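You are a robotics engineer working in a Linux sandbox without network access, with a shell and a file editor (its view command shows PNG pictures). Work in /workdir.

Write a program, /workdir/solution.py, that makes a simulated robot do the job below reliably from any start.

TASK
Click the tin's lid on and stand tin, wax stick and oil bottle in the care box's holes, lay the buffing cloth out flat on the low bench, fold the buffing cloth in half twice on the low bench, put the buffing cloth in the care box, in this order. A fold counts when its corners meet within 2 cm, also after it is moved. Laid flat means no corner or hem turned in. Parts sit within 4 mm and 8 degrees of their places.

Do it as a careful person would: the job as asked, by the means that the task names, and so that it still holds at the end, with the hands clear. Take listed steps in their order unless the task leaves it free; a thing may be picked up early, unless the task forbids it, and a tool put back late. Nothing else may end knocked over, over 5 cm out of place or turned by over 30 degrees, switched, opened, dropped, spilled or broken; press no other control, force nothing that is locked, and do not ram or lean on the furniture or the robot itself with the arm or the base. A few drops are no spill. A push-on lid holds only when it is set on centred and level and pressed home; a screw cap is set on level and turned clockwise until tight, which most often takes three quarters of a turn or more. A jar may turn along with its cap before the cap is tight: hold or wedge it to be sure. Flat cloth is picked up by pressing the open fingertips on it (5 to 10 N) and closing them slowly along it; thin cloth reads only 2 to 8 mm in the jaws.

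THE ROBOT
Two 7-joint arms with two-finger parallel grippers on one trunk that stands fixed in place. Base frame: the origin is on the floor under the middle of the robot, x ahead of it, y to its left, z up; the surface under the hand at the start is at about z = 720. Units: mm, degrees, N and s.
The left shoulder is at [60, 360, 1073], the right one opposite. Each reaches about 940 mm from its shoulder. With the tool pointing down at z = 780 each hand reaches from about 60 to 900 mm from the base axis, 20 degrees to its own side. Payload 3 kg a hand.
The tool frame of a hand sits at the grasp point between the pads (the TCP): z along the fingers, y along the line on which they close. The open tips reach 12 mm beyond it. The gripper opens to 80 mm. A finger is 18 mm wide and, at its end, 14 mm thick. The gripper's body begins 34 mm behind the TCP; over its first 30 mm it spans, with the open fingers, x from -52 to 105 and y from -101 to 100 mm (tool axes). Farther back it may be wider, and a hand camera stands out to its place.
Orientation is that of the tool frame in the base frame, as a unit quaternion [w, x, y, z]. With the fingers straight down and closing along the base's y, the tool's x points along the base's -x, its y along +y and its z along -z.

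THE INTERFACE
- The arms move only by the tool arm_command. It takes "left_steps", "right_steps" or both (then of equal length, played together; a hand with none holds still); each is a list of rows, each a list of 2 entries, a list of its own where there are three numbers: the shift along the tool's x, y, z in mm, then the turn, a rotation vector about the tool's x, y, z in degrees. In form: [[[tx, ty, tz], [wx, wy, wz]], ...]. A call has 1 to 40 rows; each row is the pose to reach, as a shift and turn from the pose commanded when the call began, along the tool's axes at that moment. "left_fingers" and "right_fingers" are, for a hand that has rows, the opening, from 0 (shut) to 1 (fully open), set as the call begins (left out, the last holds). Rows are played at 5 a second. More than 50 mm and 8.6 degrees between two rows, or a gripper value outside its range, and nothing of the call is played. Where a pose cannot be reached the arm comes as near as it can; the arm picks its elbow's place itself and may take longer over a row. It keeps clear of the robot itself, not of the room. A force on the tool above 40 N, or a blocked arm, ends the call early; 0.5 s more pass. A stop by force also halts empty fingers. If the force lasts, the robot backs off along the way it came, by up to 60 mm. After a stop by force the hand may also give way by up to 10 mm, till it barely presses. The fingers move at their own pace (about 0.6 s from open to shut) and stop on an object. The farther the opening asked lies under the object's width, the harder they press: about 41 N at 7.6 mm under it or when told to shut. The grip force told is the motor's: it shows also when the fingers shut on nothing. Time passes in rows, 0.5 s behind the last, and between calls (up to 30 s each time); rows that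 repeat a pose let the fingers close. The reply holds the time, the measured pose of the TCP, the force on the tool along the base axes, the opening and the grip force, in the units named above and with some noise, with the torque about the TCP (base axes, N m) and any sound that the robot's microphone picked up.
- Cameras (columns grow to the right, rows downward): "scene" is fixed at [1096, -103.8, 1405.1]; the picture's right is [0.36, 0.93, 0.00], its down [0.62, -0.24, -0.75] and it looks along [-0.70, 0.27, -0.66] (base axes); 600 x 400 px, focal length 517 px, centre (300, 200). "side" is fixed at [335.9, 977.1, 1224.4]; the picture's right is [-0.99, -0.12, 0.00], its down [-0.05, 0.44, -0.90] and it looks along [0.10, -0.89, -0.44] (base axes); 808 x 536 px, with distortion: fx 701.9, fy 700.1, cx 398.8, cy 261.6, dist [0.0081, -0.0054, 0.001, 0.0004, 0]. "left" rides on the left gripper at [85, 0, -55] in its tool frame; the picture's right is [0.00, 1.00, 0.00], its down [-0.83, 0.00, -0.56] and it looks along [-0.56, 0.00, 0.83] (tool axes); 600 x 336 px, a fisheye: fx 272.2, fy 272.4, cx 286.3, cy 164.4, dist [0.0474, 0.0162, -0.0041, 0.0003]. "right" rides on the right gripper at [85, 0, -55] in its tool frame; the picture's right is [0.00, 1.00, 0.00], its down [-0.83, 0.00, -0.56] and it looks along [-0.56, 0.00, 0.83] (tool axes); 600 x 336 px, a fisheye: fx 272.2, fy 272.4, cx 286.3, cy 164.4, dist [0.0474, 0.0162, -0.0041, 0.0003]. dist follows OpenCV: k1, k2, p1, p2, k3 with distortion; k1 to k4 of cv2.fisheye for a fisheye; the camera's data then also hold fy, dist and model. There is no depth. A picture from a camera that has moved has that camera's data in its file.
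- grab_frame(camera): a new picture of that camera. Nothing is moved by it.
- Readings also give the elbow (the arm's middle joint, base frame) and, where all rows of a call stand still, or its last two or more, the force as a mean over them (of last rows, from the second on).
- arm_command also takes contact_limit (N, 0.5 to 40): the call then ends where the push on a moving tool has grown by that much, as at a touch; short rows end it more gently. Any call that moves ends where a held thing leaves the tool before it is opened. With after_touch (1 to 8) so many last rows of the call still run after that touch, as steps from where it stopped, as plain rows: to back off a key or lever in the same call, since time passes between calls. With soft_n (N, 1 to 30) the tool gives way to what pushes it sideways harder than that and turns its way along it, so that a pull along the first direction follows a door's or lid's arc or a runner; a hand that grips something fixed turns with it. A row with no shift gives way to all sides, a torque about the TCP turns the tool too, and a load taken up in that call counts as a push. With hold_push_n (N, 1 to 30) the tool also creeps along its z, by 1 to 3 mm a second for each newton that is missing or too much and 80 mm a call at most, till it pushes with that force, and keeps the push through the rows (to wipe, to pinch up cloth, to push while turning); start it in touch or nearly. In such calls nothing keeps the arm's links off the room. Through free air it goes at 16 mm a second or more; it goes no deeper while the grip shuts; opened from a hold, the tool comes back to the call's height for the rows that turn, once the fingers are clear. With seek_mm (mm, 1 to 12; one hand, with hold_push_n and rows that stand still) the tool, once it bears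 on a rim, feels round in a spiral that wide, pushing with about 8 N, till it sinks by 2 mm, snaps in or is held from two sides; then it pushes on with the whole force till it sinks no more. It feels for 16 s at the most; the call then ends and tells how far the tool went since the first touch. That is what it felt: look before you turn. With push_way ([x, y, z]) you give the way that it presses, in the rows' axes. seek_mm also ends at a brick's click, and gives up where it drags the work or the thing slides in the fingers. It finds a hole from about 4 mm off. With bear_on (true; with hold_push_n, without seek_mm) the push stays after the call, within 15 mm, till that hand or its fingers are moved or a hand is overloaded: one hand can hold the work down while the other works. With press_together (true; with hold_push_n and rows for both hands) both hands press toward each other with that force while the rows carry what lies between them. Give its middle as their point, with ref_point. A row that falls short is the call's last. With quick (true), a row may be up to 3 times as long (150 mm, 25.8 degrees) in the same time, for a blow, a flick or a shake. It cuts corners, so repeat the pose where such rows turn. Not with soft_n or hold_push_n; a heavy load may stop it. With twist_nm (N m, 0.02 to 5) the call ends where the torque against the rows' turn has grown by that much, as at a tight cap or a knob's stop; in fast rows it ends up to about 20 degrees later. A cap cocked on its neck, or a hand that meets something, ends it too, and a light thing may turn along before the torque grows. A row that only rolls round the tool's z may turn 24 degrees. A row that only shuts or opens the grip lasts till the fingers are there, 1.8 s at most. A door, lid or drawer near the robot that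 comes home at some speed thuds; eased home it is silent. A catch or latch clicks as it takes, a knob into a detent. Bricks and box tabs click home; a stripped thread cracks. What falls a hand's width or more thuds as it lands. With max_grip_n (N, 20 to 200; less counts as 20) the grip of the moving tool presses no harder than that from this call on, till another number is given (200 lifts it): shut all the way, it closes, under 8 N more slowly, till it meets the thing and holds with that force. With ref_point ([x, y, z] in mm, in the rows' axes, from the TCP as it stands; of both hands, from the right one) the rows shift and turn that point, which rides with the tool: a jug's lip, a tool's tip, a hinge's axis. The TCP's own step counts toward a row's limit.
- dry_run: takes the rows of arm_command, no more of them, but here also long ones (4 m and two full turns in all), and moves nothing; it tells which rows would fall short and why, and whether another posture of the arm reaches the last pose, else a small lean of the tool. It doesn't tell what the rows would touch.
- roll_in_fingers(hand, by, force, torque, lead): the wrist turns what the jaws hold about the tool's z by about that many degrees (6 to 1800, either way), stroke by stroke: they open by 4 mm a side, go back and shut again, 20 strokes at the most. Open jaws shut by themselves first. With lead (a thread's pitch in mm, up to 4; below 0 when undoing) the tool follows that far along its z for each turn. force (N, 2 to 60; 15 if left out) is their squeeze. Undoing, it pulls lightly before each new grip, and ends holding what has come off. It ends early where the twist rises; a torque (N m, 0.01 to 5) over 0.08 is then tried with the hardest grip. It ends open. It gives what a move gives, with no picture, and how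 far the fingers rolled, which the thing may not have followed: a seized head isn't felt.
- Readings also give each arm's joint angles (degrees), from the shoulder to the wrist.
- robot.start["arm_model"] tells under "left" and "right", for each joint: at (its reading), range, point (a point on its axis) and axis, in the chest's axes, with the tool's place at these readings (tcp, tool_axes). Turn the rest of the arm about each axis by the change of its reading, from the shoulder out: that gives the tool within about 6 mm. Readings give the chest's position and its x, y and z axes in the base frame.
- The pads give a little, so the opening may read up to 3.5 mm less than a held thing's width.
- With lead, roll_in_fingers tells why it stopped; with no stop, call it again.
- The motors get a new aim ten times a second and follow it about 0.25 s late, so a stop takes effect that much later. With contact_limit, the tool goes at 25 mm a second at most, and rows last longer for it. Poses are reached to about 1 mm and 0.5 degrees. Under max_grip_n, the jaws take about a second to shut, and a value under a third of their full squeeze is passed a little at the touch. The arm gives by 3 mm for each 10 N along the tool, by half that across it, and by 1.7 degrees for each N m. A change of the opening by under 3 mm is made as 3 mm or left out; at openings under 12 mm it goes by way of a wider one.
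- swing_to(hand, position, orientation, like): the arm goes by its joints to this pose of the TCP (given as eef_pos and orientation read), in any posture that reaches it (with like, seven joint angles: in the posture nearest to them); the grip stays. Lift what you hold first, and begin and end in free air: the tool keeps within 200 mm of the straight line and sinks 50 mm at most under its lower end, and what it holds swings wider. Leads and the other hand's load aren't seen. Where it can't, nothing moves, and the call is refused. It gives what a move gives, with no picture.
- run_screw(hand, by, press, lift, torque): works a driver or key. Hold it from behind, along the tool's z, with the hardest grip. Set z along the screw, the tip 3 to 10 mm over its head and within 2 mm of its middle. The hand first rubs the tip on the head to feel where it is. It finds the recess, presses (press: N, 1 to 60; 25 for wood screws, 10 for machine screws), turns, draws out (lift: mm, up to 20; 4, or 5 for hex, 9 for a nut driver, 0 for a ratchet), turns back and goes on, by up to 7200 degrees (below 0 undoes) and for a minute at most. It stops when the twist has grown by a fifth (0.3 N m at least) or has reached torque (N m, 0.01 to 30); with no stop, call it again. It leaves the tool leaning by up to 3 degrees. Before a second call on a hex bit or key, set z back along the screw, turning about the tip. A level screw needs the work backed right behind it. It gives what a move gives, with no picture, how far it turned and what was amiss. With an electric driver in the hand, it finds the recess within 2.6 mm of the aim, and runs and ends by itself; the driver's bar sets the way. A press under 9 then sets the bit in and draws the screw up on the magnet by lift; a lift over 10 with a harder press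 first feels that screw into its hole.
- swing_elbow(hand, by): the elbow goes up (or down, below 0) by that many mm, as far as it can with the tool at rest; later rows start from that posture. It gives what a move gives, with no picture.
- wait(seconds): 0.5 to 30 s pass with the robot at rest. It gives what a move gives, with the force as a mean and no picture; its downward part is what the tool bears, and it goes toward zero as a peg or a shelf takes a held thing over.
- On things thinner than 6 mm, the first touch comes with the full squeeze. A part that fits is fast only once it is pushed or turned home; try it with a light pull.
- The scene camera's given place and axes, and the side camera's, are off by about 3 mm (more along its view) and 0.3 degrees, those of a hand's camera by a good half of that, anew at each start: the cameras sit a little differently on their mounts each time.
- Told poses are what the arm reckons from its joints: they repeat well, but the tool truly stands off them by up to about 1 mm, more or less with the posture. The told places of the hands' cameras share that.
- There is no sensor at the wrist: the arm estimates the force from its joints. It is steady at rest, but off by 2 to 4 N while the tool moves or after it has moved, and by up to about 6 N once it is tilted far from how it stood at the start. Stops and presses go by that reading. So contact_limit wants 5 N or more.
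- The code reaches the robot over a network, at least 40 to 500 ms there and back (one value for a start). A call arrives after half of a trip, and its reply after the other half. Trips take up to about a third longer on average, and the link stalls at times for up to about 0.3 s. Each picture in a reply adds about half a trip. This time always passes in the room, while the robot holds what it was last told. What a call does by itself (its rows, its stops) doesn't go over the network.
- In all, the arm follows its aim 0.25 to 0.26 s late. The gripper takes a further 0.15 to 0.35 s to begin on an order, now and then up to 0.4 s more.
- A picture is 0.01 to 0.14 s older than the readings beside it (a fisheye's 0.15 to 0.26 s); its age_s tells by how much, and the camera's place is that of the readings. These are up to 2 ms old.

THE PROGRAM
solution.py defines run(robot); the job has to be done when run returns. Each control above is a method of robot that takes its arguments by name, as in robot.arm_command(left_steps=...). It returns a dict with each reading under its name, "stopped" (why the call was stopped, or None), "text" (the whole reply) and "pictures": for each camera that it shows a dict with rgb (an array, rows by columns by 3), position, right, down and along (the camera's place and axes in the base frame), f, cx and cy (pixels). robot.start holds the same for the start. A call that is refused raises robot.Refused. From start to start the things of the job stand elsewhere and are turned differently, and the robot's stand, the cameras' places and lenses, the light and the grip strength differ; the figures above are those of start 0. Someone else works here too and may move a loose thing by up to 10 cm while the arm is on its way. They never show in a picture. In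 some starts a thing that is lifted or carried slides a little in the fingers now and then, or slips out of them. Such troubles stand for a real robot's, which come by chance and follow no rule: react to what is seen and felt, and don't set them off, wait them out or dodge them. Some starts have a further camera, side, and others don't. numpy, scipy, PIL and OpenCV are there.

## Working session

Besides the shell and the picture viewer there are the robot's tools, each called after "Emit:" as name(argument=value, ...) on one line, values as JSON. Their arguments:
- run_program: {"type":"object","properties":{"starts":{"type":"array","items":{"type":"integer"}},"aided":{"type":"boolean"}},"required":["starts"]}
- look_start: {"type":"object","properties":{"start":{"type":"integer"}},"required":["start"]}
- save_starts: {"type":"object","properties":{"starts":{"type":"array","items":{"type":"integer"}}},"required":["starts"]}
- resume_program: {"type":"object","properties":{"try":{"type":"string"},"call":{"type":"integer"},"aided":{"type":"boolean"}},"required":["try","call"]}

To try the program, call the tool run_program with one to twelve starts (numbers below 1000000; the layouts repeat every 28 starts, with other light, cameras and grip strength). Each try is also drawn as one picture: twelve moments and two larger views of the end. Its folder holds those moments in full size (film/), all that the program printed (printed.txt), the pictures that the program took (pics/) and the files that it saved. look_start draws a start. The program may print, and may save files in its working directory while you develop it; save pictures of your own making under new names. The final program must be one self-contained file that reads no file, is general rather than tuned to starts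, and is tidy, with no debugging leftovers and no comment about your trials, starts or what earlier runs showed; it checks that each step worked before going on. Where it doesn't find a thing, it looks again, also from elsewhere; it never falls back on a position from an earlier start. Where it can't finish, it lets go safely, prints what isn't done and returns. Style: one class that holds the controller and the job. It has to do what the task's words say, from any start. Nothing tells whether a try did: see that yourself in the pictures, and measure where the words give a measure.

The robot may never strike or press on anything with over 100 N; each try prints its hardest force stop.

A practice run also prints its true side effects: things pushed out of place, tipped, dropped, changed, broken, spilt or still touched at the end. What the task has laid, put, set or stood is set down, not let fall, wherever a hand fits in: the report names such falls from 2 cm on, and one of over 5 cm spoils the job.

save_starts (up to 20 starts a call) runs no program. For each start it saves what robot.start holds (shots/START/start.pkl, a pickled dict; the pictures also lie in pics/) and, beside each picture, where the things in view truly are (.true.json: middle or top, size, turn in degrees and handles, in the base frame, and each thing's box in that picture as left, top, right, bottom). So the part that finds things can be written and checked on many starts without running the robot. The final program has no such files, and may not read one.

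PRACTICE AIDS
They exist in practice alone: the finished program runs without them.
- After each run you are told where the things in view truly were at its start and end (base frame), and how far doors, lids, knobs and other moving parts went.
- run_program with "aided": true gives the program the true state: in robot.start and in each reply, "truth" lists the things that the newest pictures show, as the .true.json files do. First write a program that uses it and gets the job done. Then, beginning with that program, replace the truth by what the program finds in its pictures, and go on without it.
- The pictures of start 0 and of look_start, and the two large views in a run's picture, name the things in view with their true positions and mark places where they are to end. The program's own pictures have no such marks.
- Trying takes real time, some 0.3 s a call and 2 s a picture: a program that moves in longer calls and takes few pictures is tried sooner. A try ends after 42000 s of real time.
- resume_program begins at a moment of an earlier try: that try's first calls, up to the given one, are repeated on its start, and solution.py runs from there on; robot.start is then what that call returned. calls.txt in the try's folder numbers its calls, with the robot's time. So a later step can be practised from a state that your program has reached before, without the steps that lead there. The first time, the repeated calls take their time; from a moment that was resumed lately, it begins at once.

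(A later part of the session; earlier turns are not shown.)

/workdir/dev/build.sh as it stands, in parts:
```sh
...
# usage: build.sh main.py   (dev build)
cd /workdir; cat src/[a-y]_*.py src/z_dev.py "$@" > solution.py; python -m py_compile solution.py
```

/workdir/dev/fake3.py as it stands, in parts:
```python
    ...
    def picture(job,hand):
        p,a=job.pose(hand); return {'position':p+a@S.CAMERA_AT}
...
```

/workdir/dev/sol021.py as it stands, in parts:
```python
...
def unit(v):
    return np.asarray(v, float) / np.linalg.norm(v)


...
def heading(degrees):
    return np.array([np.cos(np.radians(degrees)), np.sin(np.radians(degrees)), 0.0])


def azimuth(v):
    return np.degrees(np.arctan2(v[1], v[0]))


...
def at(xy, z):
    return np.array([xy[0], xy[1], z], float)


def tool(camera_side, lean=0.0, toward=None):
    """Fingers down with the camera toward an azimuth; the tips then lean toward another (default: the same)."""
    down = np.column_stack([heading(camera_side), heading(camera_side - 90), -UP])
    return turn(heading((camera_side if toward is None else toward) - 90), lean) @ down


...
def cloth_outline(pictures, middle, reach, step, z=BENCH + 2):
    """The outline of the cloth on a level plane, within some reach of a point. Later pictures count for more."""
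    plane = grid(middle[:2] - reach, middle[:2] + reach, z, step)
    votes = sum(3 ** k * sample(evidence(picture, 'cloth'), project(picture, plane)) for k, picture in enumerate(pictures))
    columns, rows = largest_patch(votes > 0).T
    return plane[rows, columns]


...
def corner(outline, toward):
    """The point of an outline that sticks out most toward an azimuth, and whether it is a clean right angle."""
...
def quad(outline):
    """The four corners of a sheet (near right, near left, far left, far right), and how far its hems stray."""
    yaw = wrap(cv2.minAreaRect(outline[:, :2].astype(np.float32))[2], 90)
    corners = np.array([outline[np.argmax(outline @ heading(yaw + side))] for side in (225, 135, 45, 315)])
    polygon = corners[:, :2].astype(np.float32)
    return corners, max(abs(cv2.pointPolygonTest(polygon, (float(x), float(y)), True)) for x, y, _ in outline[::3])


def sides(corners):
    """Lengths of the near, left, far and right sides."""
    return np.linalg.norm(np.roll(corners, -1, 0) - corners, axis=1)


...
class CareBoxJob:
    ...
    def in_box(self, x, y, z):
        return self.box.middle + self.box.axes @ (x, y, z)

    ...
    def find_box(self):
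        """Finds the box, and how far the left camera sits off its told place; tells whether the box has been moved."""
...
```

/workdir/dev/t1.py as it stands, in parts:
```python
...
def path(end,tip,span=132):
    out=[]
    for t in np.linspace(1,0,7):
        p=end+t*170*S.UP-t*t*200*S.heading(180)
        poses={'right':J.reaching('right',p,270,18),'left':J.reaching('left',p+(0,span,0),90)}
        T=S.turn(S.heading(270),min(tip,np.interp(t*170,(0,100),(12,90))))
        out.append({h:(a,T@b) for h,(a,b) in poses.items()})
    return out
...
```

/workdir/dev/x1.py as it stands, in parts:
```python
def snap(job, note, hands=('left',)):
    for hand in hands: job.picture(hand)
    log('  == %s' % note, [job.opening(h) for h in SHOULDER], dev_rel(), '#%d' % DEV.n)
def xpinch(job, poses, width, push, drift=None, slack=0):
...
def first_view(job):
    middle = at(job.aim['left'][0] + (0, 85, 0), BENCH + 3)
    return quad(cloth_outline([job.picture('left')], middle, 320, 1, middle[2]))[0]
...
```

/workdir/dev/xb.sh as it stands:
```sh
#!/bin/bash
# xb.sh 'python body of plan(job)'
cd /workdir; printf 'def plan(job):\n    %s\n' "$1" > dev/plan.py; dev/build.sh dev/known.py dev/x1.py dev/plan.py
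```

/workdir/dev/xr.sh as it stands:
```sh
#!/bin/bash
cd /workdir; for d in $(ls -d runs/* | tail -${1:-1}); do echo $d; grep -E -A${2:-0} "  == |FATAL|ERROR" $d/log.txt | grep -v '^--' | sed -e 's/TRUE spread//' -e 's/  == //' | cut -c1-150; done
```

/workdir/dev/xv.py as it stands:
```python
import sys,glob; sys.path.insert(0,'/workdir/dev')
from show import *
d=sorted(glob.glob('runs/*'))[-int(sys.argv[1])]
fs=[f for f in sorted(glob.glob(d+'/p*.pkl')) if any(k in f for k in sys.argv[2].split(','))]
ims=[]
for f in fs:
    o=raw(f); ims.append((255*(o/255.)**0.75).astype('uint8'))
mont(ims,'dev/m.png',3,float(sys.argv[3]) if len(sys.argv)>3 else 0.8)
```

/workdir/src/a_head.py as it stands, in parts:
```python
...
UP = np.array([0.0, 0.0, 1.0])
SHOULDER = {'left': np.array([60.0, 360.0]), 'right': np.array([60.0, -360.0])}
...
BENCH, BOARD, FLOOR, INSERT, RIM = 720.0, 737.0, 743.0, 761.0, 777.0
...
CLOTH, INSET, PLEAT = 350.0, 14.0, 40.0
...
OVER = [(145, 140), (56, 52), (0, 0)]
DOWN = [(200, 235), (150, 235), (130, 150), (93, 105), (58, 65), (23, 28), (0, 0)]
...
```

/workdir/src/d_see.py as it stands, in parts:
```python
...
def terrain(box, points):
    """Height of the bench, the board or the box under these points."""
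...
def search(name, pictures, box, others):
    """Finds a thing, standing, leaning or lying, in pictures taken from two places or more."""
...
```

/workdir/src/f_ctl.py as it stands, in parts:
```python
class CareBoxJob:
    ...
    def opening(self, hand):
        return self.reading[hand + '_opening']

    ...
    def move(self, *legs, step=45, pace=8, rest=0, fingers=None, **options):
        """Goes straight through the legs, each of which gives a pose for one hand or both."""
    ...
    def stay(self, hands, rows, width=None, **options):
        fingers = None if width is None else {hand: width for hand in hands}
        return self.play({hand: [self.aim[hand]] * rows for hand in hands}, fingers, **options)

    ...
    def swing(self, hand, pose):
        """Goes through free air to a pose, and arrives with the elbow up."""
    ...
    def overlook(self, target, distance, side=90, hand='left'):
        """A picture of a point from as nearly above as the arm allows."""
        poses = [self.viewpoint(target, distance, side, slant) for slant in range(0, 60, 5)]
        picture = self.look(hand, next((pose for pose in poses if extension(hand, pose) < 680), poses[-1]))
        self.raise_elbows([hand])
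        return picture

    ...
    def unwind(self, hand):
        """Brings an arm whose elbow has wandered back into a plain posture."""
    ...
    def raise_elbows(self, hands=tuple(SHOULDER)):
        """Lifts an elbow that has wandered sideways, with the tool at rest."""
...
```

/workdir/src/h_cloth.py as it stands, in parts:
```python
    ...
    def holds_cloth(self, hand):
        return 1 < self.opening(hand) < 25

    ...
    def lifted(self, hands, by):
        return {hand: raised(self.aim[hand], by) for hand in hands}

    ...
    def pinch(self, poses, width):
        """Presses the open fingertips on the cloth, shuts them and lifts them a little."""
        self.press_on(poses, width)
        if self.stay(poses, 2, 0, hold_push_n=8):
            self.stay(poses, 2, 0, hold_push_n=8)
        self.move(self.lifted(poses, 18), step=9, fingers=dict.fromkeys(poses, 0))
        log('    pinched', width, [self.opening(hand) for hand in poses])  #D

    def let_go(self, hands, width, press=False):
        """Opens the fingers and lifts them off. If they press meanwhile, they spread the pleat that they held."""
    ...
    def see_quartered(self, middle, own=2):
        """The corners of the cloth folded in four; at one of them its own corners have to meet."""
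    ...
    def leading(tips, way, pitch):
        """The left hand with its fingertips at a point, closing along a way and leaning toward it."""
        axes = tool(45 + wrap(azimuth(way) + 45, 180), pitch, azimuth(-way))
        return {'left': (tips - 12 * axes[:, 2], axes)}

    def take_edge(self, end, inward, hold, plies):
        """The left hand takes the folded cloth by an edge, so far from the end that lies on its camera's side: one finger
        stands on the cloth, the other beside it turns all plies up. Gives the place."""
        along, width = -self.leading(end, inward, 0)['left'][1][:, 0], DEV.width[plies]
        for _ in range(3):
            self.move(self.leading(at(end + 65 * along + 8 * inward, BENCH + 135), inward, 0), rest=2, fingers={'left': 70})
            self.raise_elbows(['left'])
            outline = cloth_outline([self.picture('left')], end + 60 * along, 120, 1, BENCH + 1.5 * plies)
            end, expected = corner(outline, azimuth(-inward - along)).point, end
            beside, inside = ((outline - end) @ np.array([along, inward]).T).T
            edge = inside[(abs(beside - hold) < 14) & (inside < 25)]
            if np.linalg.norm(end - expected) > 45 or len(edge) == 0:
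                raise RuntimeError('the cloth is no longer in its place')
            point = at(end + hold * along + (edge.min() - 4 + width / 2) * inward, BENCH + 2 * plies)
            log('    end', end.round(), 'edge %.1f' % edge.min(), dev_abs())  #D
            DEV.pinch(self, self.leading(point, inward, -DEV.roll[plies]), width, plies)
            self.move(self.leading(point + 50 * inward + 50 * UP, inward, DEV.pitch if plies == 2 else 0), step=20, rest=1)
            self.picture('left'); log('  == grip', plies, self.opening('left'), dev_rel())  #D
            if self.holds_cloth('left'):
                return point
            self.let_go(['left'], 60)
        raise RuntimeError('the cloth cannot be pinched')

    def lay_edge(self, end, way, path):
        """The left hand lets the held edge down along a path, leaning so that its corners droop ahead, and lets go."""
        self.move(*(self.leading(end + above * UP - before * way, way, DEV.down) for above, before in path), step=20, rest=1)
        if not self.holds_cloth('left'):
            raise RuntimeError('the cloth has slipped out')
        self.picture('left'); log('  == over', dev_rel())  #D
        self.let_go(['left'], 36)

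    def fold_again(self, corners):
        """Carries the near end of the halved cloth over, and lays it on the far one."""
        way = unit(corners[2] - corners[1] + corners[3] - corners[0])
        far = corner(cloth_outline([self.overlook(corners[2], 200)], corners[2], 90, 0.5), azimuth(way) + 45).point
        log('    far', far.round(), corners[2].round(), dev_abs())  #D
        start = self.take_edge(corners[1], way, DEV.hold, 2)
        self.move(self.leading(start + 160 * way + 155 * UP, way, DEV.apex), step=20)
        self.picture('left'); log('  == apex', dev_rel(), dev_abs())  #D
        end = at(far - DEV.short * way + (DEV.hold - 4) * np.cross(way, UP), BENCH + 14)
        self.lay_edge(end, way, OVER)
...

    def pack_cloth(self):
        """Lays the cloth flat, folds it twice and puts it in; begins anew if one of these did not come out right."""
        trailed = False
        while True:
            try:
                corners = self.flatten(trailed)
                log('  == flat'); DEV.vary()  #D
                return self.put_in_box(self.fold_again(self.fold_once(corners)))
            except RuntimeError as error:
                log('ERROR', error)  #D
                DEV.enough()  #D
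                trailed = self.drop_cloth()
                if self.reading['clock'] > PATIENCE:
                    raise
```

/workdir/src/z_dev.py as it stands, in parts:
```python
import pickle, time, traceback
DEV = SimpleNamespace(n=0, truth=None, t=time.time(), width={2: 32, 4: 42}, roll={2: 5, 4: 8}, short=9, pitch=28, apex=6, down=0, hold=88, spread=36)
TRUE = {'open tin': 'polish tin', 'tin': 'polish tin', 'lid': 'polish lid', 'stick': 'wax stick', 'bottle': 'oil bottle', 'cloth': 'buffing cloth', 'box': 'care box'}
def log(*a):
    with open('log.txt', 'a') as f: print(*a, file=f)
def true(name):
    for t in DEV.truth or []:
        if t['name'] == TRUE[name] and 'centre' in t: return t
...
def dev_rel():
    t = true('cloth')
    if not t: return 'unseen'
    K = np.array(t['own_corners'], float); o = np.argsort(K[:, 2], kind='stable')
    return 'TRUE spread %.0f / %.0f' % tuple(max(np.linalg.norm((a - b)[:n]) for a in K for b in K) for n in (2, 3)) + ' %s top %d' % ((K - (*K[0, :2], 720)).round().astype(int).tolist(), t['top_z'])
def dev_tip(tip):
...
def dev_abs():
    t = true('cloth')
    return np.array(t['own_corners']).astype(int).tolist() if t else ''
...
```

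```bash
cd /workdir; ls runs | tail -22 | tr '\n' ' '; grep -n "" runs/039*/calls.txt | tail -30 | cut -c1-110
```

```text
022_start209 022_start213 022_start216 022_start218 022_start222 023_start213 024_start213 025_start213 026_start213 027_start213 028_start213 029_start213 030_start213 031_start213 032_start213 033_start213 034_start213 035_start213 036_start213 037_start213 038_start213 039_start213 220:220 359.4 s grab_frame
221:221 361.5 s arm_command
222:222 361.6 s grab_frame
223:223 363.9 s swing_to
224:224 369.5 s arm_command
225:225 369.6 s grab_frame
226:226 373.0 s arm_command
227:227 373.1 s grab_frame
228:228 376.6 s arm_command
229:229 376.6 s grab_frame
230:230 379.8 s swing_to
231:231 381.0 s arm_command
232:232 383.5 s swing_to
233:233 387.3 s arm_command
234:234 389.3 s arm_command
235:235 389.4 s grab_frame
236:236 391.2 s arm_command
237:237 393.0 s arm_command
238:238 394.8 s arm_command
239:239 395.8 s arm_command
240:240 397.4 s arm_command
241:241 397.5 s grab_frame
242:242 403.6 s arm_command
243:243 403.7 s grab_frame
244:244 409.1 s arm_command
245:245 409.2 s grab_frame
246:246 410.8 s arm_command
247:247 412.2 s arm_command
248:248 414.0 s arm_command
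249:249 414.1 s grab_frame
```

```bash
cd /workdir; for r in 031 036 037 039; do echo "--- $r"; grep -E "  == |pinched|hold_p" runs/${r}_start213/log.txt | sed -e 's/TRUE spread//' -e 's/ J \[.*//' -e 's/rt=[0-9]* //' | cut -c1-150 | tail -14; done
```

```text
--- 031
  == ends [582. 111. 726.] [562. 280. 726.] [[564, 280, 733], [553, 267, 740], [561, 272, 721], [563, 282, 724]]
  #36 r t=379.1 n=6 hold_p at [562. 129. 738.] err [-0.6  2.1 -4.2] 0.5 F [-2. -2.  7.] op 43.2
  #36 l t=379.1 n=6 hold_p at [546. 258. 736.] err [ 0.2 -0.1 -5.5] 0.4 F [-0. -0.  7.] op 43.6
  #37 r t=380.6 n=2 hold_p at [559. 128. 738.] err [1.4 1.5 0. ] 0.1 F [4. 2. 5.] op 33.8
  #37 l t=380.6 n=2 hold_p at [542. 258. 736.] err [ 0.6  0.5 -0.3] 0.3 F [2. 0. 5.] op 33.8
  #38 r t=382.1 n=2 hold_p at [554. 127. 737.] err [ 0.5  0.3 -0.6] 0.2 F [5. 2. 6.] op 24.8
  #38 l t=382.1 n=2 hold_p at [538. 257. 736.] err [ 0.2 -0.3  0.1] 0.4 F [ 0. -1.  9.] op 24.8
  #39 r t=383.4 n=2 hold_p at [549. 126. 738.] err [-0.1  0.3  0.4] 0.2 F [-0.  0. -1.] op 15.1
  #39 l t=383.4 n=2 hold_p at [532. 257. 738.] err [-1.2 -0.1  1.2] 0.4 F [-2. -1.  5.] op 15.5
  #40 r t=384.9 n=2 hold_p at [542. 126. 737.] err [ 1.3  1.2 -0.7] 0.1 F [2. 1. 8.] op 7.2
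  #40 l t=384.9 n=2 hold_p at [526. 256. 738.] err [ 1.2 -0.2  0.8] 0.4 F [-0. -2. 10.] op 6.8
  #41 r t=385.9 n=2 hold_p at [542. 126. 737.] err [0. 0. 0.] 0.0 F [2. 1. 8.] op 7.2
  #41 l t=385.9 n=2 hold_p at [525. 256. 738.] err [-0.3 -0.2  0.2] 0.2 F [-0. -1.  7.] op 6.8
  == grip [6.8, 4.3]  16 / 37 [[0, 0, 20], [-12, -10, 50], [0, -8, 25], [-2, 2, 17]] top 770 #44
--- 036
  #36 l t=390.1 n=6 hold_p at [690. 211. 737.] err [-0.4  0.3 -4.8] 0.3 F [-1. -0.  8.] op 41.8
  == pressed z 737.1 [41.8, 24.1]  11 / 12 [[0, 0, 6], [-9, -6, 7], [-6, -9, 1], [-1, 1, 4]] top 748 #37
  #38 l t=391.5 n=2 hold_p at [690. 211. 737.] err [ 0.   0.1 -0.5] 0.3 F [-1.  0.  9.] op 33.1
  == step z 736.6 [33.1, 24.1]  11 / 12 [[0, 0, 6], [-9, -6, 7], [-6, -9, 1], [-1, 1, 4]] top 748 #39
  #40 l t=392.8 n=2 hold_p at [689. 211. 736.] err [-1.2  0.1 -0.6] 0.2 F [-3. -1.  9.] op 25.6
  == step z 736.0 [25.6, 24.1]  12 / 12 [[0, 0, 6], [-7, -4, 7], [-7, -9, 1], [-1, 1, 4]] top 747 #41
  #42 l t=394.8 n=2 hold_p at [690. 211. 735.] err [ 1.  -0.2 -0.7] 0.2 F [ 0. -1.  9.] op 10.1
  == step z 735.3 [10.1, 24.1]  12 / 18 [[0, 0, 14], [-7, -1, 16], [-12, -1, 1], [-1, -1, 1]] top 751 #43
  #44 l t=400.7 n=2 hold_p at [690. 210. 735.] err [-0.1 -0.3  0. ] 0.3 F [-0. -1.  8.] op 8.6
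  == shut z 735.3 [8.6, 24.1]  12 / 20 [[0, 0, 18], [-6, 0, 18], [-11, 0, 1], [1, -2, 1]] top 751 #45
  == grip 4 4.0  139 / 144 [[0, 0, 44], [-5, 0, 41], [129, 36, 1], [84, 23, 81]] top 802
  == hanging  99 / 227 [[0, 0, 290], [1, 0, 277], [98, 11, 85], [75, 43, 287]] top 1041
  == over  248 / 250 [[0, 0, 28], [8, 21, 24], [248, 15, 53], [57, 51, 46]] top 804
  == folded 175.0 [123. 241. 123. 212.] stray 35  248 / 249 [[0, 0, 24], [8, 20, 24], [247, 17, 50], [30, 54, 65]] top 802
--- 037
    pinched 32 [2.5]
  == grip 2 2.5  280 / 281 [[0, 0, 16], [-18, 3, 31], [256, 10, 1], [261, 20, 3]] top 793
  == apex  174 / 195 [[0, 0, 91], [-3, 18, 101], [136, 93, 1], [140, 103, 3]] top 892 [[558, 193, 811], [555, 211, 821], [694, 286, 721], [698, 296, 7
  == over  105 / 105 [[0, 0, 3], [-15, 29, 3], [37, 88, 1], [41, 97, 3]] top 758
  == folded 175.0 [174. 172. 168. 178.] stray 7  104 / 104 [[0, 0, 3], [-15, 28, 3], [37, 87, 1], [41, 96, 3]] top 747
  == spread 1.4
  #36 l t=391.1 n=6 hold_p at [620. 132. 737.] err [ 0.1  0.3 -4.8] 0.3 F [-3.  1.  7.] op 41.8
  #37 l t=393.8 n=2 hold_p at [621. 133. 735.] err [ 0.6  0.8 -2. ] 0.4 F [-2. -1.  8.] op 10.4
    pinched 42 [3.2]
  == grip 4 3.2  105 / 105 [[0, 0, 3], [-15, 28, 3], [35, 88, 1], [39, 97, 3]] top 798
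  == hanging  11 / 26 [[0, 0, 124], [-3, -7, 145], [-11, 1, 122], [-6, -4, 121]] top 1037
  == over  49 / 49 [[0, 0, 24], [-8, -27, 24], [-45, 5, 24], [-31, -24, 26]] top 781
  == folded 175.0 [168. 170. 156. 153.] stray 15  50 / 50 [[0, 0, 24], [-7, -26, 24], [-45, 6, 24], [-31, -24, 26]] top 775
  == spread 59.4
--- 039
  #8 l t=345.3 n=2 hold_p at [357. 203. 738.] err [-0.5 -0.4  3. ] 0.6 F [-2.  0. 13.] op 5.8
    pinched 32 [2.5]
  == grip 2 2.5  271 / 273 [[0, 0, 26], [-15, 1, 36], [249, 8, 1], [255, 18, 3]] top 783
  == apex  153 / 198 [[0, 0, 124], [-12, 14, 128], [120, 70, 1], [126, 80, 3]] top 885 [[574, 216, 844], [562, 230, 848], [694, 286, 721], [700, 296, 
  == over  13 / 18 [[0, 0, 13], [-8, -7, 11], [-8, -10, 1], [-2, -1, 4]] top 748
  == folded 175.0 [177. 176. 169. 176.] stray 6  13 / 14 [[0, 0, 5], [-9, -7, 7], [-9, -10, 1], [-3, 0, 3]] top 739
  == spread 3.2
  #36 l t=393.0 n=6 hold_p at [619. 134. 737.] err [-0.2 -0.3 -4.9] 0.4 F [-2. -0.  8.] op 41.8
  #37 l t=394.8 n=2 hold_p at [619. 135. 735.] err [ 0.2  0.8 -2.1] 0.2 F [-2.  0.  8.] op 10.4
    pinched 42 [9.7]
  == grip 4 9.7  13 / 14 [[0, 0, 5], [-10, -9, 7], [-9, -10, 1], [-3, 0, 3]] top 797
  == hanging  124 / 165 [[0, 0, 127], [-27, -15, 138], [-12, -123, 17], [-15, -114, 15]] top 1036
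  == over  188 / 188 [[0, 0, 24], [2, -14, 26], [-76, -172, 17], [-83, -160, 41]] top 800
  == folded 175.0 [105. 288. 108. 267.] stray 76  189 / 189 [[0, 0, 24], [2, -14, 26], [-75, -173, 17], [-83, -161, 40]] top 800
```

```bash
cd /workdir; cp -r src src_bak_039; python - <<'E'
import re
p='src/h_cloth.py'; s=open(p).read()
a=s.index("    def take_edge("); b=s.index("    def pack_cloth(")
new='''    def take_edge(self, end, inward, hold, plies):
        """The left hand takes the folded cloth by an edge, so far from the end that lies on its camera's side: one finger
        stands on the cloth, the other beside it turns all plies up. Gives the place."""
        along, width = -self.leading(end, inward, 0)['left'][1][:, 0], DEV.width[plies]
        ground = terrain(self.box, end + hold * along + 40 * inward)
        for _ in range(3):
            self.move(self.leading(at(end + 65 * along + 8 * inward, ground + 135), inward, 0), rest=2, fingers={'left': 70})
            self.raise_elbows(['left'])
            outline = cloth_outline([self.picture('left')], end + 60 * along, 120, 1, ground + 1.5 * plies)
            end, expected = corner(outline, azimuth(-inward - along)).point, end
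            beside, inside = ((outline - end) @ np.array([along, inward]).T).T
            edge = inside[(abs(beside - hold) < 14) & (inside < 25)]
            if np.linalg.norm(end - expected) > 45 or len(edge) == 0:
                raise RuntimeError('the cloth is no longer in its place')
            point = at(end + hold * along + (edge.min() - 4 + width / 2) * inward, ground + 2 * plies)
            log('    end', end.round(), 'edge %.1f' % edge.min(), dev_abs())  #D
            DEV.pinch(self, self.leading(point, inward, -DEV.roll[plies]), width, plies)
            self.move(self.leading(point + 50 * inward + 50 * UP, inward, DEV.pitch if plies == 2 else 0), step=20, rest=1)
            self.picture('left'); log('  == grip', plies, self.opening('left'), dev_rel())  #D
            if self.holds_cloth('left'):
                return point
            self.let_go(['left'], 60)
        raise RuntimeError('the cloth cannot be pinched')

    def lay_edge(self, end, way, path):
        """The left hand lets the held edge down along a path, leaning so that its corners droop ahead, and lets go."""
        self.move(*(self.leading(end + above * UP - before * way, way, DEV.down) for above, before in path), step=20, rest=1)
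        if not self.holds_cloth('left'):
            raise RuntimeError('the cloth has slipped out')
        self.picture('left'); log('  == over', dev_rel())  #D
        self.let_go(['left'], 36)

    def fold_again(self, corners):
        """Carries the far end of the halved cloth over, and lays it on the near one."""
        way = unit(corners[1] - corners[2] + corners[0] - corners[3])
        near = corner(cloth_outline([self.overlook(corners[1], 200)], corners[1], 90, 0.5), azimuth(way) - 45).point
        log('    near', near.round(), corners[1].round(), dev_abs())  #D
        start = self.take_edge(corners[2], way, DEV.hold, 2)
        self.move(self.leading(start + 160 * way + 155 * UP, way, DEV.apex), step=20)
        self.picture('left'); log('  == apex', dev_rel(), dev_abs())  #D
        end = at(near - DEV.short * way + (DEV.hold - 3) * np.cross(UP, way), BENCH + 14)
        self.lay_edge(end, way, OVER)
        return self.see_quartered(at(end - 78 * way, BENCH + 4), 1)

    def put_in_box(self, corners):
        """Takes the folded cloth by its spine, and draws it in over the near wall of the box, which keeps its plies together."""
        if not DEV.again:  #D
            self.find_box()
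            self.swing('right', (at(SHOULDER['right'] + (300, -330), 1100), tool(180)))
            self.unwind('left')
            self.move({'left': (at(corners[2], 950), tool(90))})
        inward = unit(corners[1] - corners[2] + corners[0] - corners[3])
        start = self.take_edge(corners[2], inward, CLOTH / 4, 4) + 130 * inward
        way, end = self.box.axes[:, 0], self.in_box(80, -40, FLOOR + 16)
        self.move(self.leading(start + 170 * UP, way, 0), self.leading(at(start, 1020), way, 0),
                  self.leading(at(end - DEV.path[0][1] * way, 1020), way, 0), step=35, rest=2)
        self.raise_elbows(['left'])
        self.picture('left'); log('  == hanging', dev_rel())  #D
        self.lay_edge(end, way, DEV.path)
        return self.see_quartered(self.in_box(0, -40, FLOOR + 4), 1)

'''
s=s[:a]+new+s[b:]
open(p,'w').write(s)
p='src/z_dev.py'; s=open(p).read()
s=s.replace("hold=88, spread=36)","hold=88, spread=99, again=0, path=DOWN)")
open(p,'w').write(s)
E
grep -n "def terrain" -A16 src/d_see.py
cat >> dev/x1.py <<'E'
def cycles(job, n):
    corners = job.fold_again(first_view(job))
    for k in range(n):
        corners = job.put_in_box(corners); DEV.again = 1
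E
dev/xb.sh 'cycles(job, 3)'
```

```text
89:def terrain(box, points):
90-    """Height of the bench, the board or the box under these points."""
91-    x, y = np.moveaxis((points - box.middle) @ box.axes, -1, 0)[:2]
92-    z = np.where((abs(x) < 135) & (abs(y - 50) < 220), BOARD, BENCH)
93-    z = np.where((abs(x) < 120) & (abs(y) < 157.5), RIM, z)
94-    z = np.where((abs(x) < 112) & (abs(y + 37) < 112.5), FLOOR, z)
95-    z = np.where((abs(x) < 112) & (abs(y - 116) < 33.5), INSERT, z)
96-    for hole_x, hole_y, half in HOLES.values():
97-        z = np.where(np.hypot(x - hole_x, y - hole_y) < half + 5, FLOOR, z)
98-    return z
99-
100-
101-def squat(name):
102-    return height(name) < 2 * radius(name)
103-
104-
105-def matcher(name, pictures, step, others=None, box=None, above=0):
```

Emit:
resume_program(try="022_start213", call=201, aided=true)

```text
start 213: the program ran to its end; ended at 359 s after 19 calls; force stops 0; side effects: none; picture: runs/040_start213/film.png
truly, at the start (base frame, mm): polish tin middle [407.0, 68.0, 754.0], turned -90.0 degrees; wax stick middle [545.0, 38.0, 768.0], turned -82.0 degrees; oil bottle middle [600.0, 38.0, 783.0], turned -90.0 degrees; polish lid middle [488.0, 38.0, 743.0], turned -90.0 degrees; buffing cloth middle [485.0, 270.0, 738.0], its own corners [[451.0, 365.0, 721.0], [489.0, 250.0, 721.0], [615.0, 134.0, 721.0], [400.0, 308.0, 721.0]], 27% lying open; low bench top [633.0, 240.0, 720.0], turned -90.0 degrees; care box top [500.0, -219.0, 743.0], turned -90.0 degrees; care box middle [500.0, -180.0, 757.0], turned -90.0 degrees; care kit board middle [500.0, -130.0, 735.0], turned -90.0 degrees; folded orange t-shirt middle [520.0, 711.0, 749.0], turned -89.0 degrees; folded orange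 t-shirt middle [526.0, 703.0, 729.0], turned -91.0 degrees
truly, at the end (base frame, mm): polish tin middle [434.0, -64.0, 760.0], turned 159.0 degrees; wax stick middle [510.0, -64.0, 774.0], turned -90.0 degrees; oil bottle middle [572.0, -64.0, 789.0], turned -90.0 degrees; polish lid middle [434.0, -64.0, 775.0], turned -106.0 degrees; buffing cloth middle [453.0, 218.0, 726.0], its own corners [[344.0, 295.0, 723.0], [345.0, 286.0, 721.0], [560.0, 315.0, 721.0], [381.0, 238.0, 723.0]], 31% lying open; low bench top [633.0, 240.0, 720.0], turned -90.0 degrees; care box top [500.0, -220.0, 743.0], turned -90.0 degrees; care box middle [500.0, -181.0, 757.0], turned -90.0 degrees; care kit board middle [500.0, -130.0, 735.0], turned -90.0 degrees
truly, parts that move: first castor wheel turns from 0 (shut) to 360 (open) degrees: -0 at the start, -0 to -0 on the way, -0 at the end; first castor fork turns from 0 (shut) to 360 (open) degrees: 0 at the start, 0 to 0 on the way, 0 at the end
```

```bash
cd /workdir; dev/xr.sh; grep -E "  end |near|hold_p|pinched" runs/040*/log.txt | cut -c1-160; python dev/xv.py 1 take_e,fold_again,lay_e,overlook,put_in,snap 0.62
```

```text
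runs/040_start213
grip 2 1.8  350 / 350 [[0, 0, 3], [1, -9, 1], [350, -7, 1], [258, -36, 5]] top 779
apex  308 / 308 [[0, 0, 3], [1, -9, 1], [308, 13, 10], [169, -92, 96]] top 884 [[347, 295, 723], [348, 286, 721], [655, 308, 730], [516, 203, 816]]
over  217 / 217 [[0, 0, 3], [1, -9, 1], [216, 20, 1], [37, -57, 3]] top 749
folded 175.0 [174. 237. 195. 174.] stray 13  217 / 217 [[0, 0, 3], [1, -9, 1], [216, 20, 1], [37, -57, 3]] top 749
FATAL tion.py", line 1879, in cycles
    near [348. 294. 722.] [348. 291. 723.] [[346, 295, 723], [347, 286, 721], [694, 287, 721], [700, 296, 723]]
    end [699. 293. 723.] edge -3.3 [[346, 295, 723], [347, 286, 721], [694, 287, 721], [700, 296, 723]]
  #7 l t=343.7 rt=29 n=6 hold_p at [692. 205. 735.] err [ 0.   0.2 -3.4] 0.6 F [-4.  0.  9.] op 31.3 J [0, 51, 15, 96, -17, 40, -66]  
  #8 l t=345.1 rt=38 n=2 hold_p at [694. 205. 738.] err [ 2.1 -0.2  3.2] 0.3 F [ 1. -0. 10.] op 4.0 J [0, 51, 15, 95, -17, 41, -66]  
    pinched 32 [1.8]
```

View /workdir/dev/m.png

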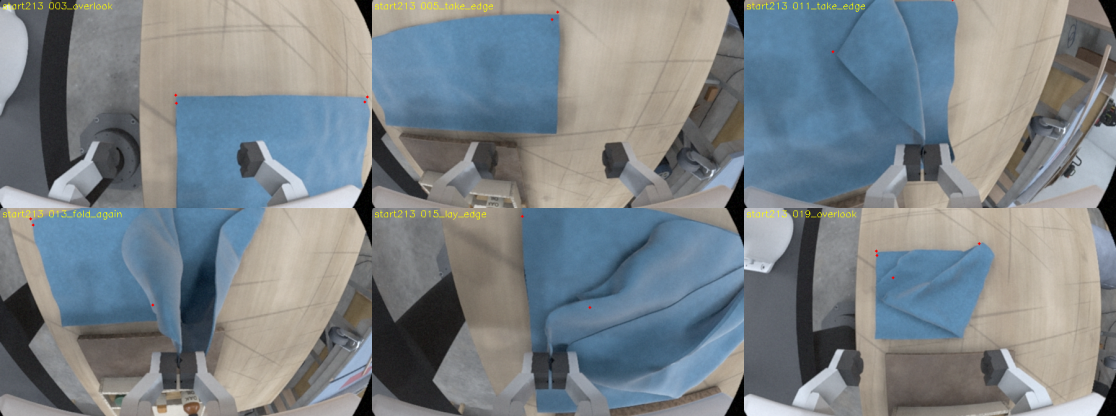

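```bash
cd /workdir; python - <<'E'
import glob,re,ast,numpy as np
for d in sorted(glob.glob('runs/022_*')):
    L=open(d+'/log.txt').read().split('\n'); var=''
    for i,l in enumerate(L):
        if '== variant' in l: var=re.search(r"'path1': '(\w+)', 'leave1': '(\w+)'",l).groups()
        if '== folded 350' in l:
            K=np.array(ast.literal_eval(re.search(r'cloth (\[\[.*\]\])',L[i-1]).group(1)))
            o=np.argsort(K[:,0]); n=K[o[:2]]; f=K[o[2:]]
            n=n[np.argsort(n[:,2])]; f=f[np.argsort(f[:,2])]
            print(d[-3:],var,'near top-bottom',(n[1]-n[0]).tolist(),'far',(f[1]-f[0]).tolist(), l[17:50], re.search(r'top \d+',l).group(0))
E
```

```text
198 ('steep', 'flat') near top-bottom [4, 21, 0] far [5, 12, 0]  [150. 363. 150. 361.] stray 4 TR top 736
200 ('taut', 'sweep') near top-bottom [3, 7, 4] far [1, 1, 9]  [172. 348. 168. 359.] stray 4 TR top 733
200 ('taut', 'flat') near top-bottom [0, 4, 2] far [-2, 5, 3]  [172. 344. 172. 357.] stray 5 TR top 729
202 ('steep', 'flat') near top-bottom [-17, 16, 9] far [-3, 4, 12]  [172. 354. 174. 361.] stray 4 TR top 733
204 ('steep', 'flat') near top-bottom [0, 4, 1] far [8, 7, 2]  [175. 354. 175. 359.] stray 5 TR top 734
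204 ('steep', 'flat') near top-bottom [2, 5, 2] far [3, 6, 5]  [178. 354. 176. 359.] stray 3 TR top 731
205 ('taut', 'sweep') near top-bottom [-1, 7, 3] far [-1, 8, 3]  [173. 350. 169. 363.] stray 4 TR top 735
207 ('steep', 'flat') near top-bottom [2, 3, 1] far [2, 4, 2]  [173. 357. 174. 362.] stray 6 TR top 732
209 ('taut', 'flat') near top-bottom [-1, 9, 1] far [3, 10, 4]  [174. 353. 175. 360.] stray 3 TR top 735
209 ('steep', 'flat') near top-bottom [0, 6, 1] far [4, 9, 0]  [174. 349. 173. 362.] stray 4 TR top 734
209 ('steep', 'sweep') near top-bottom [-1, 6, 2] far [5, 7, 1]  [174. 350. 170. 363.] stray 5 TR top 735
213 ('taut', 'sweep') near top-bottom [-1, 9, 2] far [6, 9, 2]  [173. 349. 169. 360.] stray 5 TR top 736
213 ('taut', 'flat') near top-bottom [0, 6, 4] far [8, 12, 0]  [174. 350. 172. 357.] stray 4 TR top 734
213 ('taut', 'flat') near top-bottom [-1, 6, 2] far [2, 9, 2]  [173. 346. 173. 358.] stray 5 TR top 733
216 ('steep', 'flat') near top-bottom [-6, 5, 13] far [-4, 5, 1]  [174. 351. 171. 352.] stray 5 TR top 734
```

```bash
cd /workdir; python - <<'E'
p='src/h_cloth.py'; s=open(p).read()
a=s.index("    def fold_again("); b=s.index("    def put_in_box(")
old=open('src_bak_039/h_cloth.py').read()
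s=s[:a]+old[old.index("    def fold_again("):old.index("    def put_in_box(")]+s[b:]
open(p,'w').write(s)
E
cat >> dev/x1.py <<'E'
def packet_view(job):
    middle = at((610, 215), BENCH + 4)
    return quad(cloth_outline([job.overlook(middle - (0, 30, 0), 327)], middle, 320, 1, middle[2]))[0]
def KK(): return np.array(true('cloth')['own_corners'], float)
def tp(job, variants, land=None):
    end, inward, along = np.array([700., 295, 726]), heading(180), heading(270)
    for W, face, roll, N, hold in variants:
        job.move(job.leading(at(end + 65 * along + 8 * inward, BENCH + 135), inward, 0), rest=2, fingers={'left': 70})
        job.raise_elbows(['left'])
        outline = cloth_outline([job.picture('left')], end + 60 * along, 120, 1, BENCH + 6); K0 = KK()
        end = corner(outline, 45).point
        beside, inside = ((outline - end) @ np.array([along, inward]).T).T
        edge = inside[(abs(beside - hold) < 14) & (inside < 25)].min()
        point = at(end + hold * along + (edge + face + W / 2) * inward, BENCH + 8)
        log('  == variant', W, face, roll, N, hold, end.round(), 'edge %.0f' % edge, dev_abs())
        xpinch(job, job.leading(point, inward, -roll), W, N)
        job.move(job.leading(point + 20 * inward + 30 * UP, inward, 0), step=20, rest=1); snap(job, 'small')
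        job.move(job.leading(point + 60 * inward + 65 * UP, inward, 0), step=20, rest=1); snap(job, 'big')
        moved = np.linalg.norm(KK() - K0, axis=1); log('  == moved', moved.round())
        if moved.min() > 15: break
        job.move(job.leading(point + 20 * inward + 30 * UP, inward, 0), job.leading(point + 4 * UP, inward, 0), step=20)
        job.let_go(['left'], 60)
    else: return snap(job, 'gave up')
    way, goal = job.box.axes[:, 0], job.in_box(88 - face - W / 2, -40, FLOOR + 16)
    start = point + 130 * inward
    job.move(job.leading(start + 170 * UP, way, 0), job.leading(at(start, 1020), way, 0), job.leading(at(goal - 215 * way, 1020), way, 0), step=35, rest=2)
    job.raise_elbows(['left']); snap(job, 'hanging')
    land(job, goal, way, W)
    job.move(job.lifted(['left'], 70), step=20); snap(job, 'released')
    middle = job.in_box(0, -40, FLOOR + 4)
    corners, stray = quad(cloth_outline([job.overlook(middle - (0, 30, 0), 327)], middle, 320, 1, middle[2]))
    log('  == boxed', sides(corners).round(), 'stray %.0f' % stray, dev_rel(), dev_abs())
def land1(job, goal, way, W):
    job.move(*(job.leading(goal + above * UP - before * way, way, 0) for above, before in ((180, 215), (130, 215), (115, 130), (80, 80), (45, 25), (25, -8), (0, 0))), step=20, rest=1)
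    snap(job, 'laid'); job.stay(['left'], 2, W); snap(job, 'opened')
E
dev/xb.sh 'job.swing("right", (at(SHOULDER["right"] + (300, -330), 1100), tool(180))); tp(job, [(56, -4, 6, 8, 88), (60, 14, 0, 10, 88)], land1)'
```

```text
(no output)
```

Emit:
resume_program(try="039_start213", call=222, aided=true)

```text
start 213: the program ran to its end; ended at 413 s after 36 calls; force stops 0; side effects: none; picture: runs/041_start213/film.png
truly, at the start (base frame, mm): polish tin middle [407.0, 68.0, 754.0], turned -90.0 degrees; wax stick middle [545.0, 38.0, 768.0], turned -82.0 degrees; oil bottle middle [600.0, 38.0, 783.0], turned -90.0 degrees; polish lid middle [488.0, 38.0, 743.0], turned -90.0 degrees; buffing cloth middle [485.0, 270.0, 738.0], its own corners [[451.0, 365.0, 721.0], [489.0, 250.0, 721.0], [615.0, 134.0, 721.0], [400.0, 308.0, 721.0]], 27% lying open; low bench top [633.0, 240.0, 720.0], turned -90.0 degrees; care box top [500.0, -219.0, 743.0], turned -90.0 degrees; care box middle [500.0, -180.0, 757.0], turned -90.0 degrees; care kit board middle [500.0, -130.0, 735.0], turned -90.0 degrees; folded orange t-shirt middle [520.0, 711.0, 749.0], turned -89.0 degrees; folded orange t-shirt middle [526.0, 703.0, 729.0], turned -91.0 degrees
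truly, at the end (base frame, mm): polish tin middle [434.0, -64.0, 760.0], turned 159.0 degrees; wax stick middle [510.0, -64.0, 774.0], turned -90.0 degrees; oil bottle middle [572.0, -64.0, 789.0], turned -90.0 degrees; polish lid middle [434.0, -64.0, 775.0], turned -106.0 degrees; buffing cloth middle [512.0, -210.0, 753.0], its own corners [[601.0, -149.0, 744.0], [596.0, -139.0, 753.0], [579.0, -146.0, 751.0], [593.0, -142.0, 745.0]], 23% lying open; low bench top [633.0, 240.0, 720.0], turned -90.0 degrees; care box top [500.0, -220.0, 743.0], turned -90.0 degrees; care box middle [500.0, -181.0, 757.0], turned -90.0 degrees; care kit board middle [500.0, -130.0, 735.0], turned -90.0 degrees
truly, parts that move: first castor wheel turns from 0 (shut) to 360 (open) degrees: -0 at the start, -0 to -0 on the way, -0 at the end; first castor fork turns from 0 (shut) to 360 (open) degrees: 0 at the start, 0 to 0 on the way, 0 at the end
```

```bash
cd /workdir; dev/xr.sh; python dev/xv.py 1 tp,snap,overlook 0.62
```

```text
runs/041_start213
variant 56 -4 6 8 88 [708. 295. 726.] edge -3 [[708, 298, 725], [699, 291, 727], [699, 288, 721], [705, 298, 723]]
small [3.2, 24.1]  6 / 41 [[0, 0, 42], [-6, 1, 42], [-1, 5, 1], [-3, 4, 35]] top 794 #10
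big [3.2, 24.1]  38 / 82 [[0, 0, 75], [-7, 4, 74], [26, 22, 1], [3, 5, 67]] top 827 #12
moved [85. 77.  7. 75.]
variant 60 14 0 10 88 [718. 287. 726.] edge 2 [[719, 290, 726], [712, 291, 727], [704, 285, 721], [711, 289, 723]]
small [4.7, 24.1]  27 / 30 [[0, 0, 18], [1, 4, 29], [-22, 15, 14], [-13, 15, 7]] top 783 #23
big [4.7, 24.1]  26 / 28 [[0, 0, 52], [2, 3, 63], [-20, 16, 51], [-11, 16, 43]] top 818 #25
moved [77. 77. 77. 70.]
hanging [4.7, 24.1]  24 / 26 [[0, 0, 268], [8, 3, 282], [-10, 19, 281], [-4, 18, 265]] top 1043 #28
laid [4.7, 24.1]  24 / 26 [[0, 0, 24], [-1, 10, 32], [-18, 16, 35], [-5, 16, 26]] top 785 #30
opened [59.8, 24.1]  24 / 24 [[0, 0, 30], [-7, 10, 37], [-23, 6, 33], [-10, 10, 27]] top 781 #32
released [60.1, 24.1]  22 / 23 [[0, 0, 24], [-5, 10, 33], [-22, 3, 31], [-8, 7, 25]] top 783 #34
boxed [180. 158. 149. 157.] stray 28  22 / 23 [[0, 0, 24], [-5, 10, 33], [-22, 3, 31], [-8, 7, 25]] top 783 [[601, -149, 744], [596, -139, 753], [579,
```

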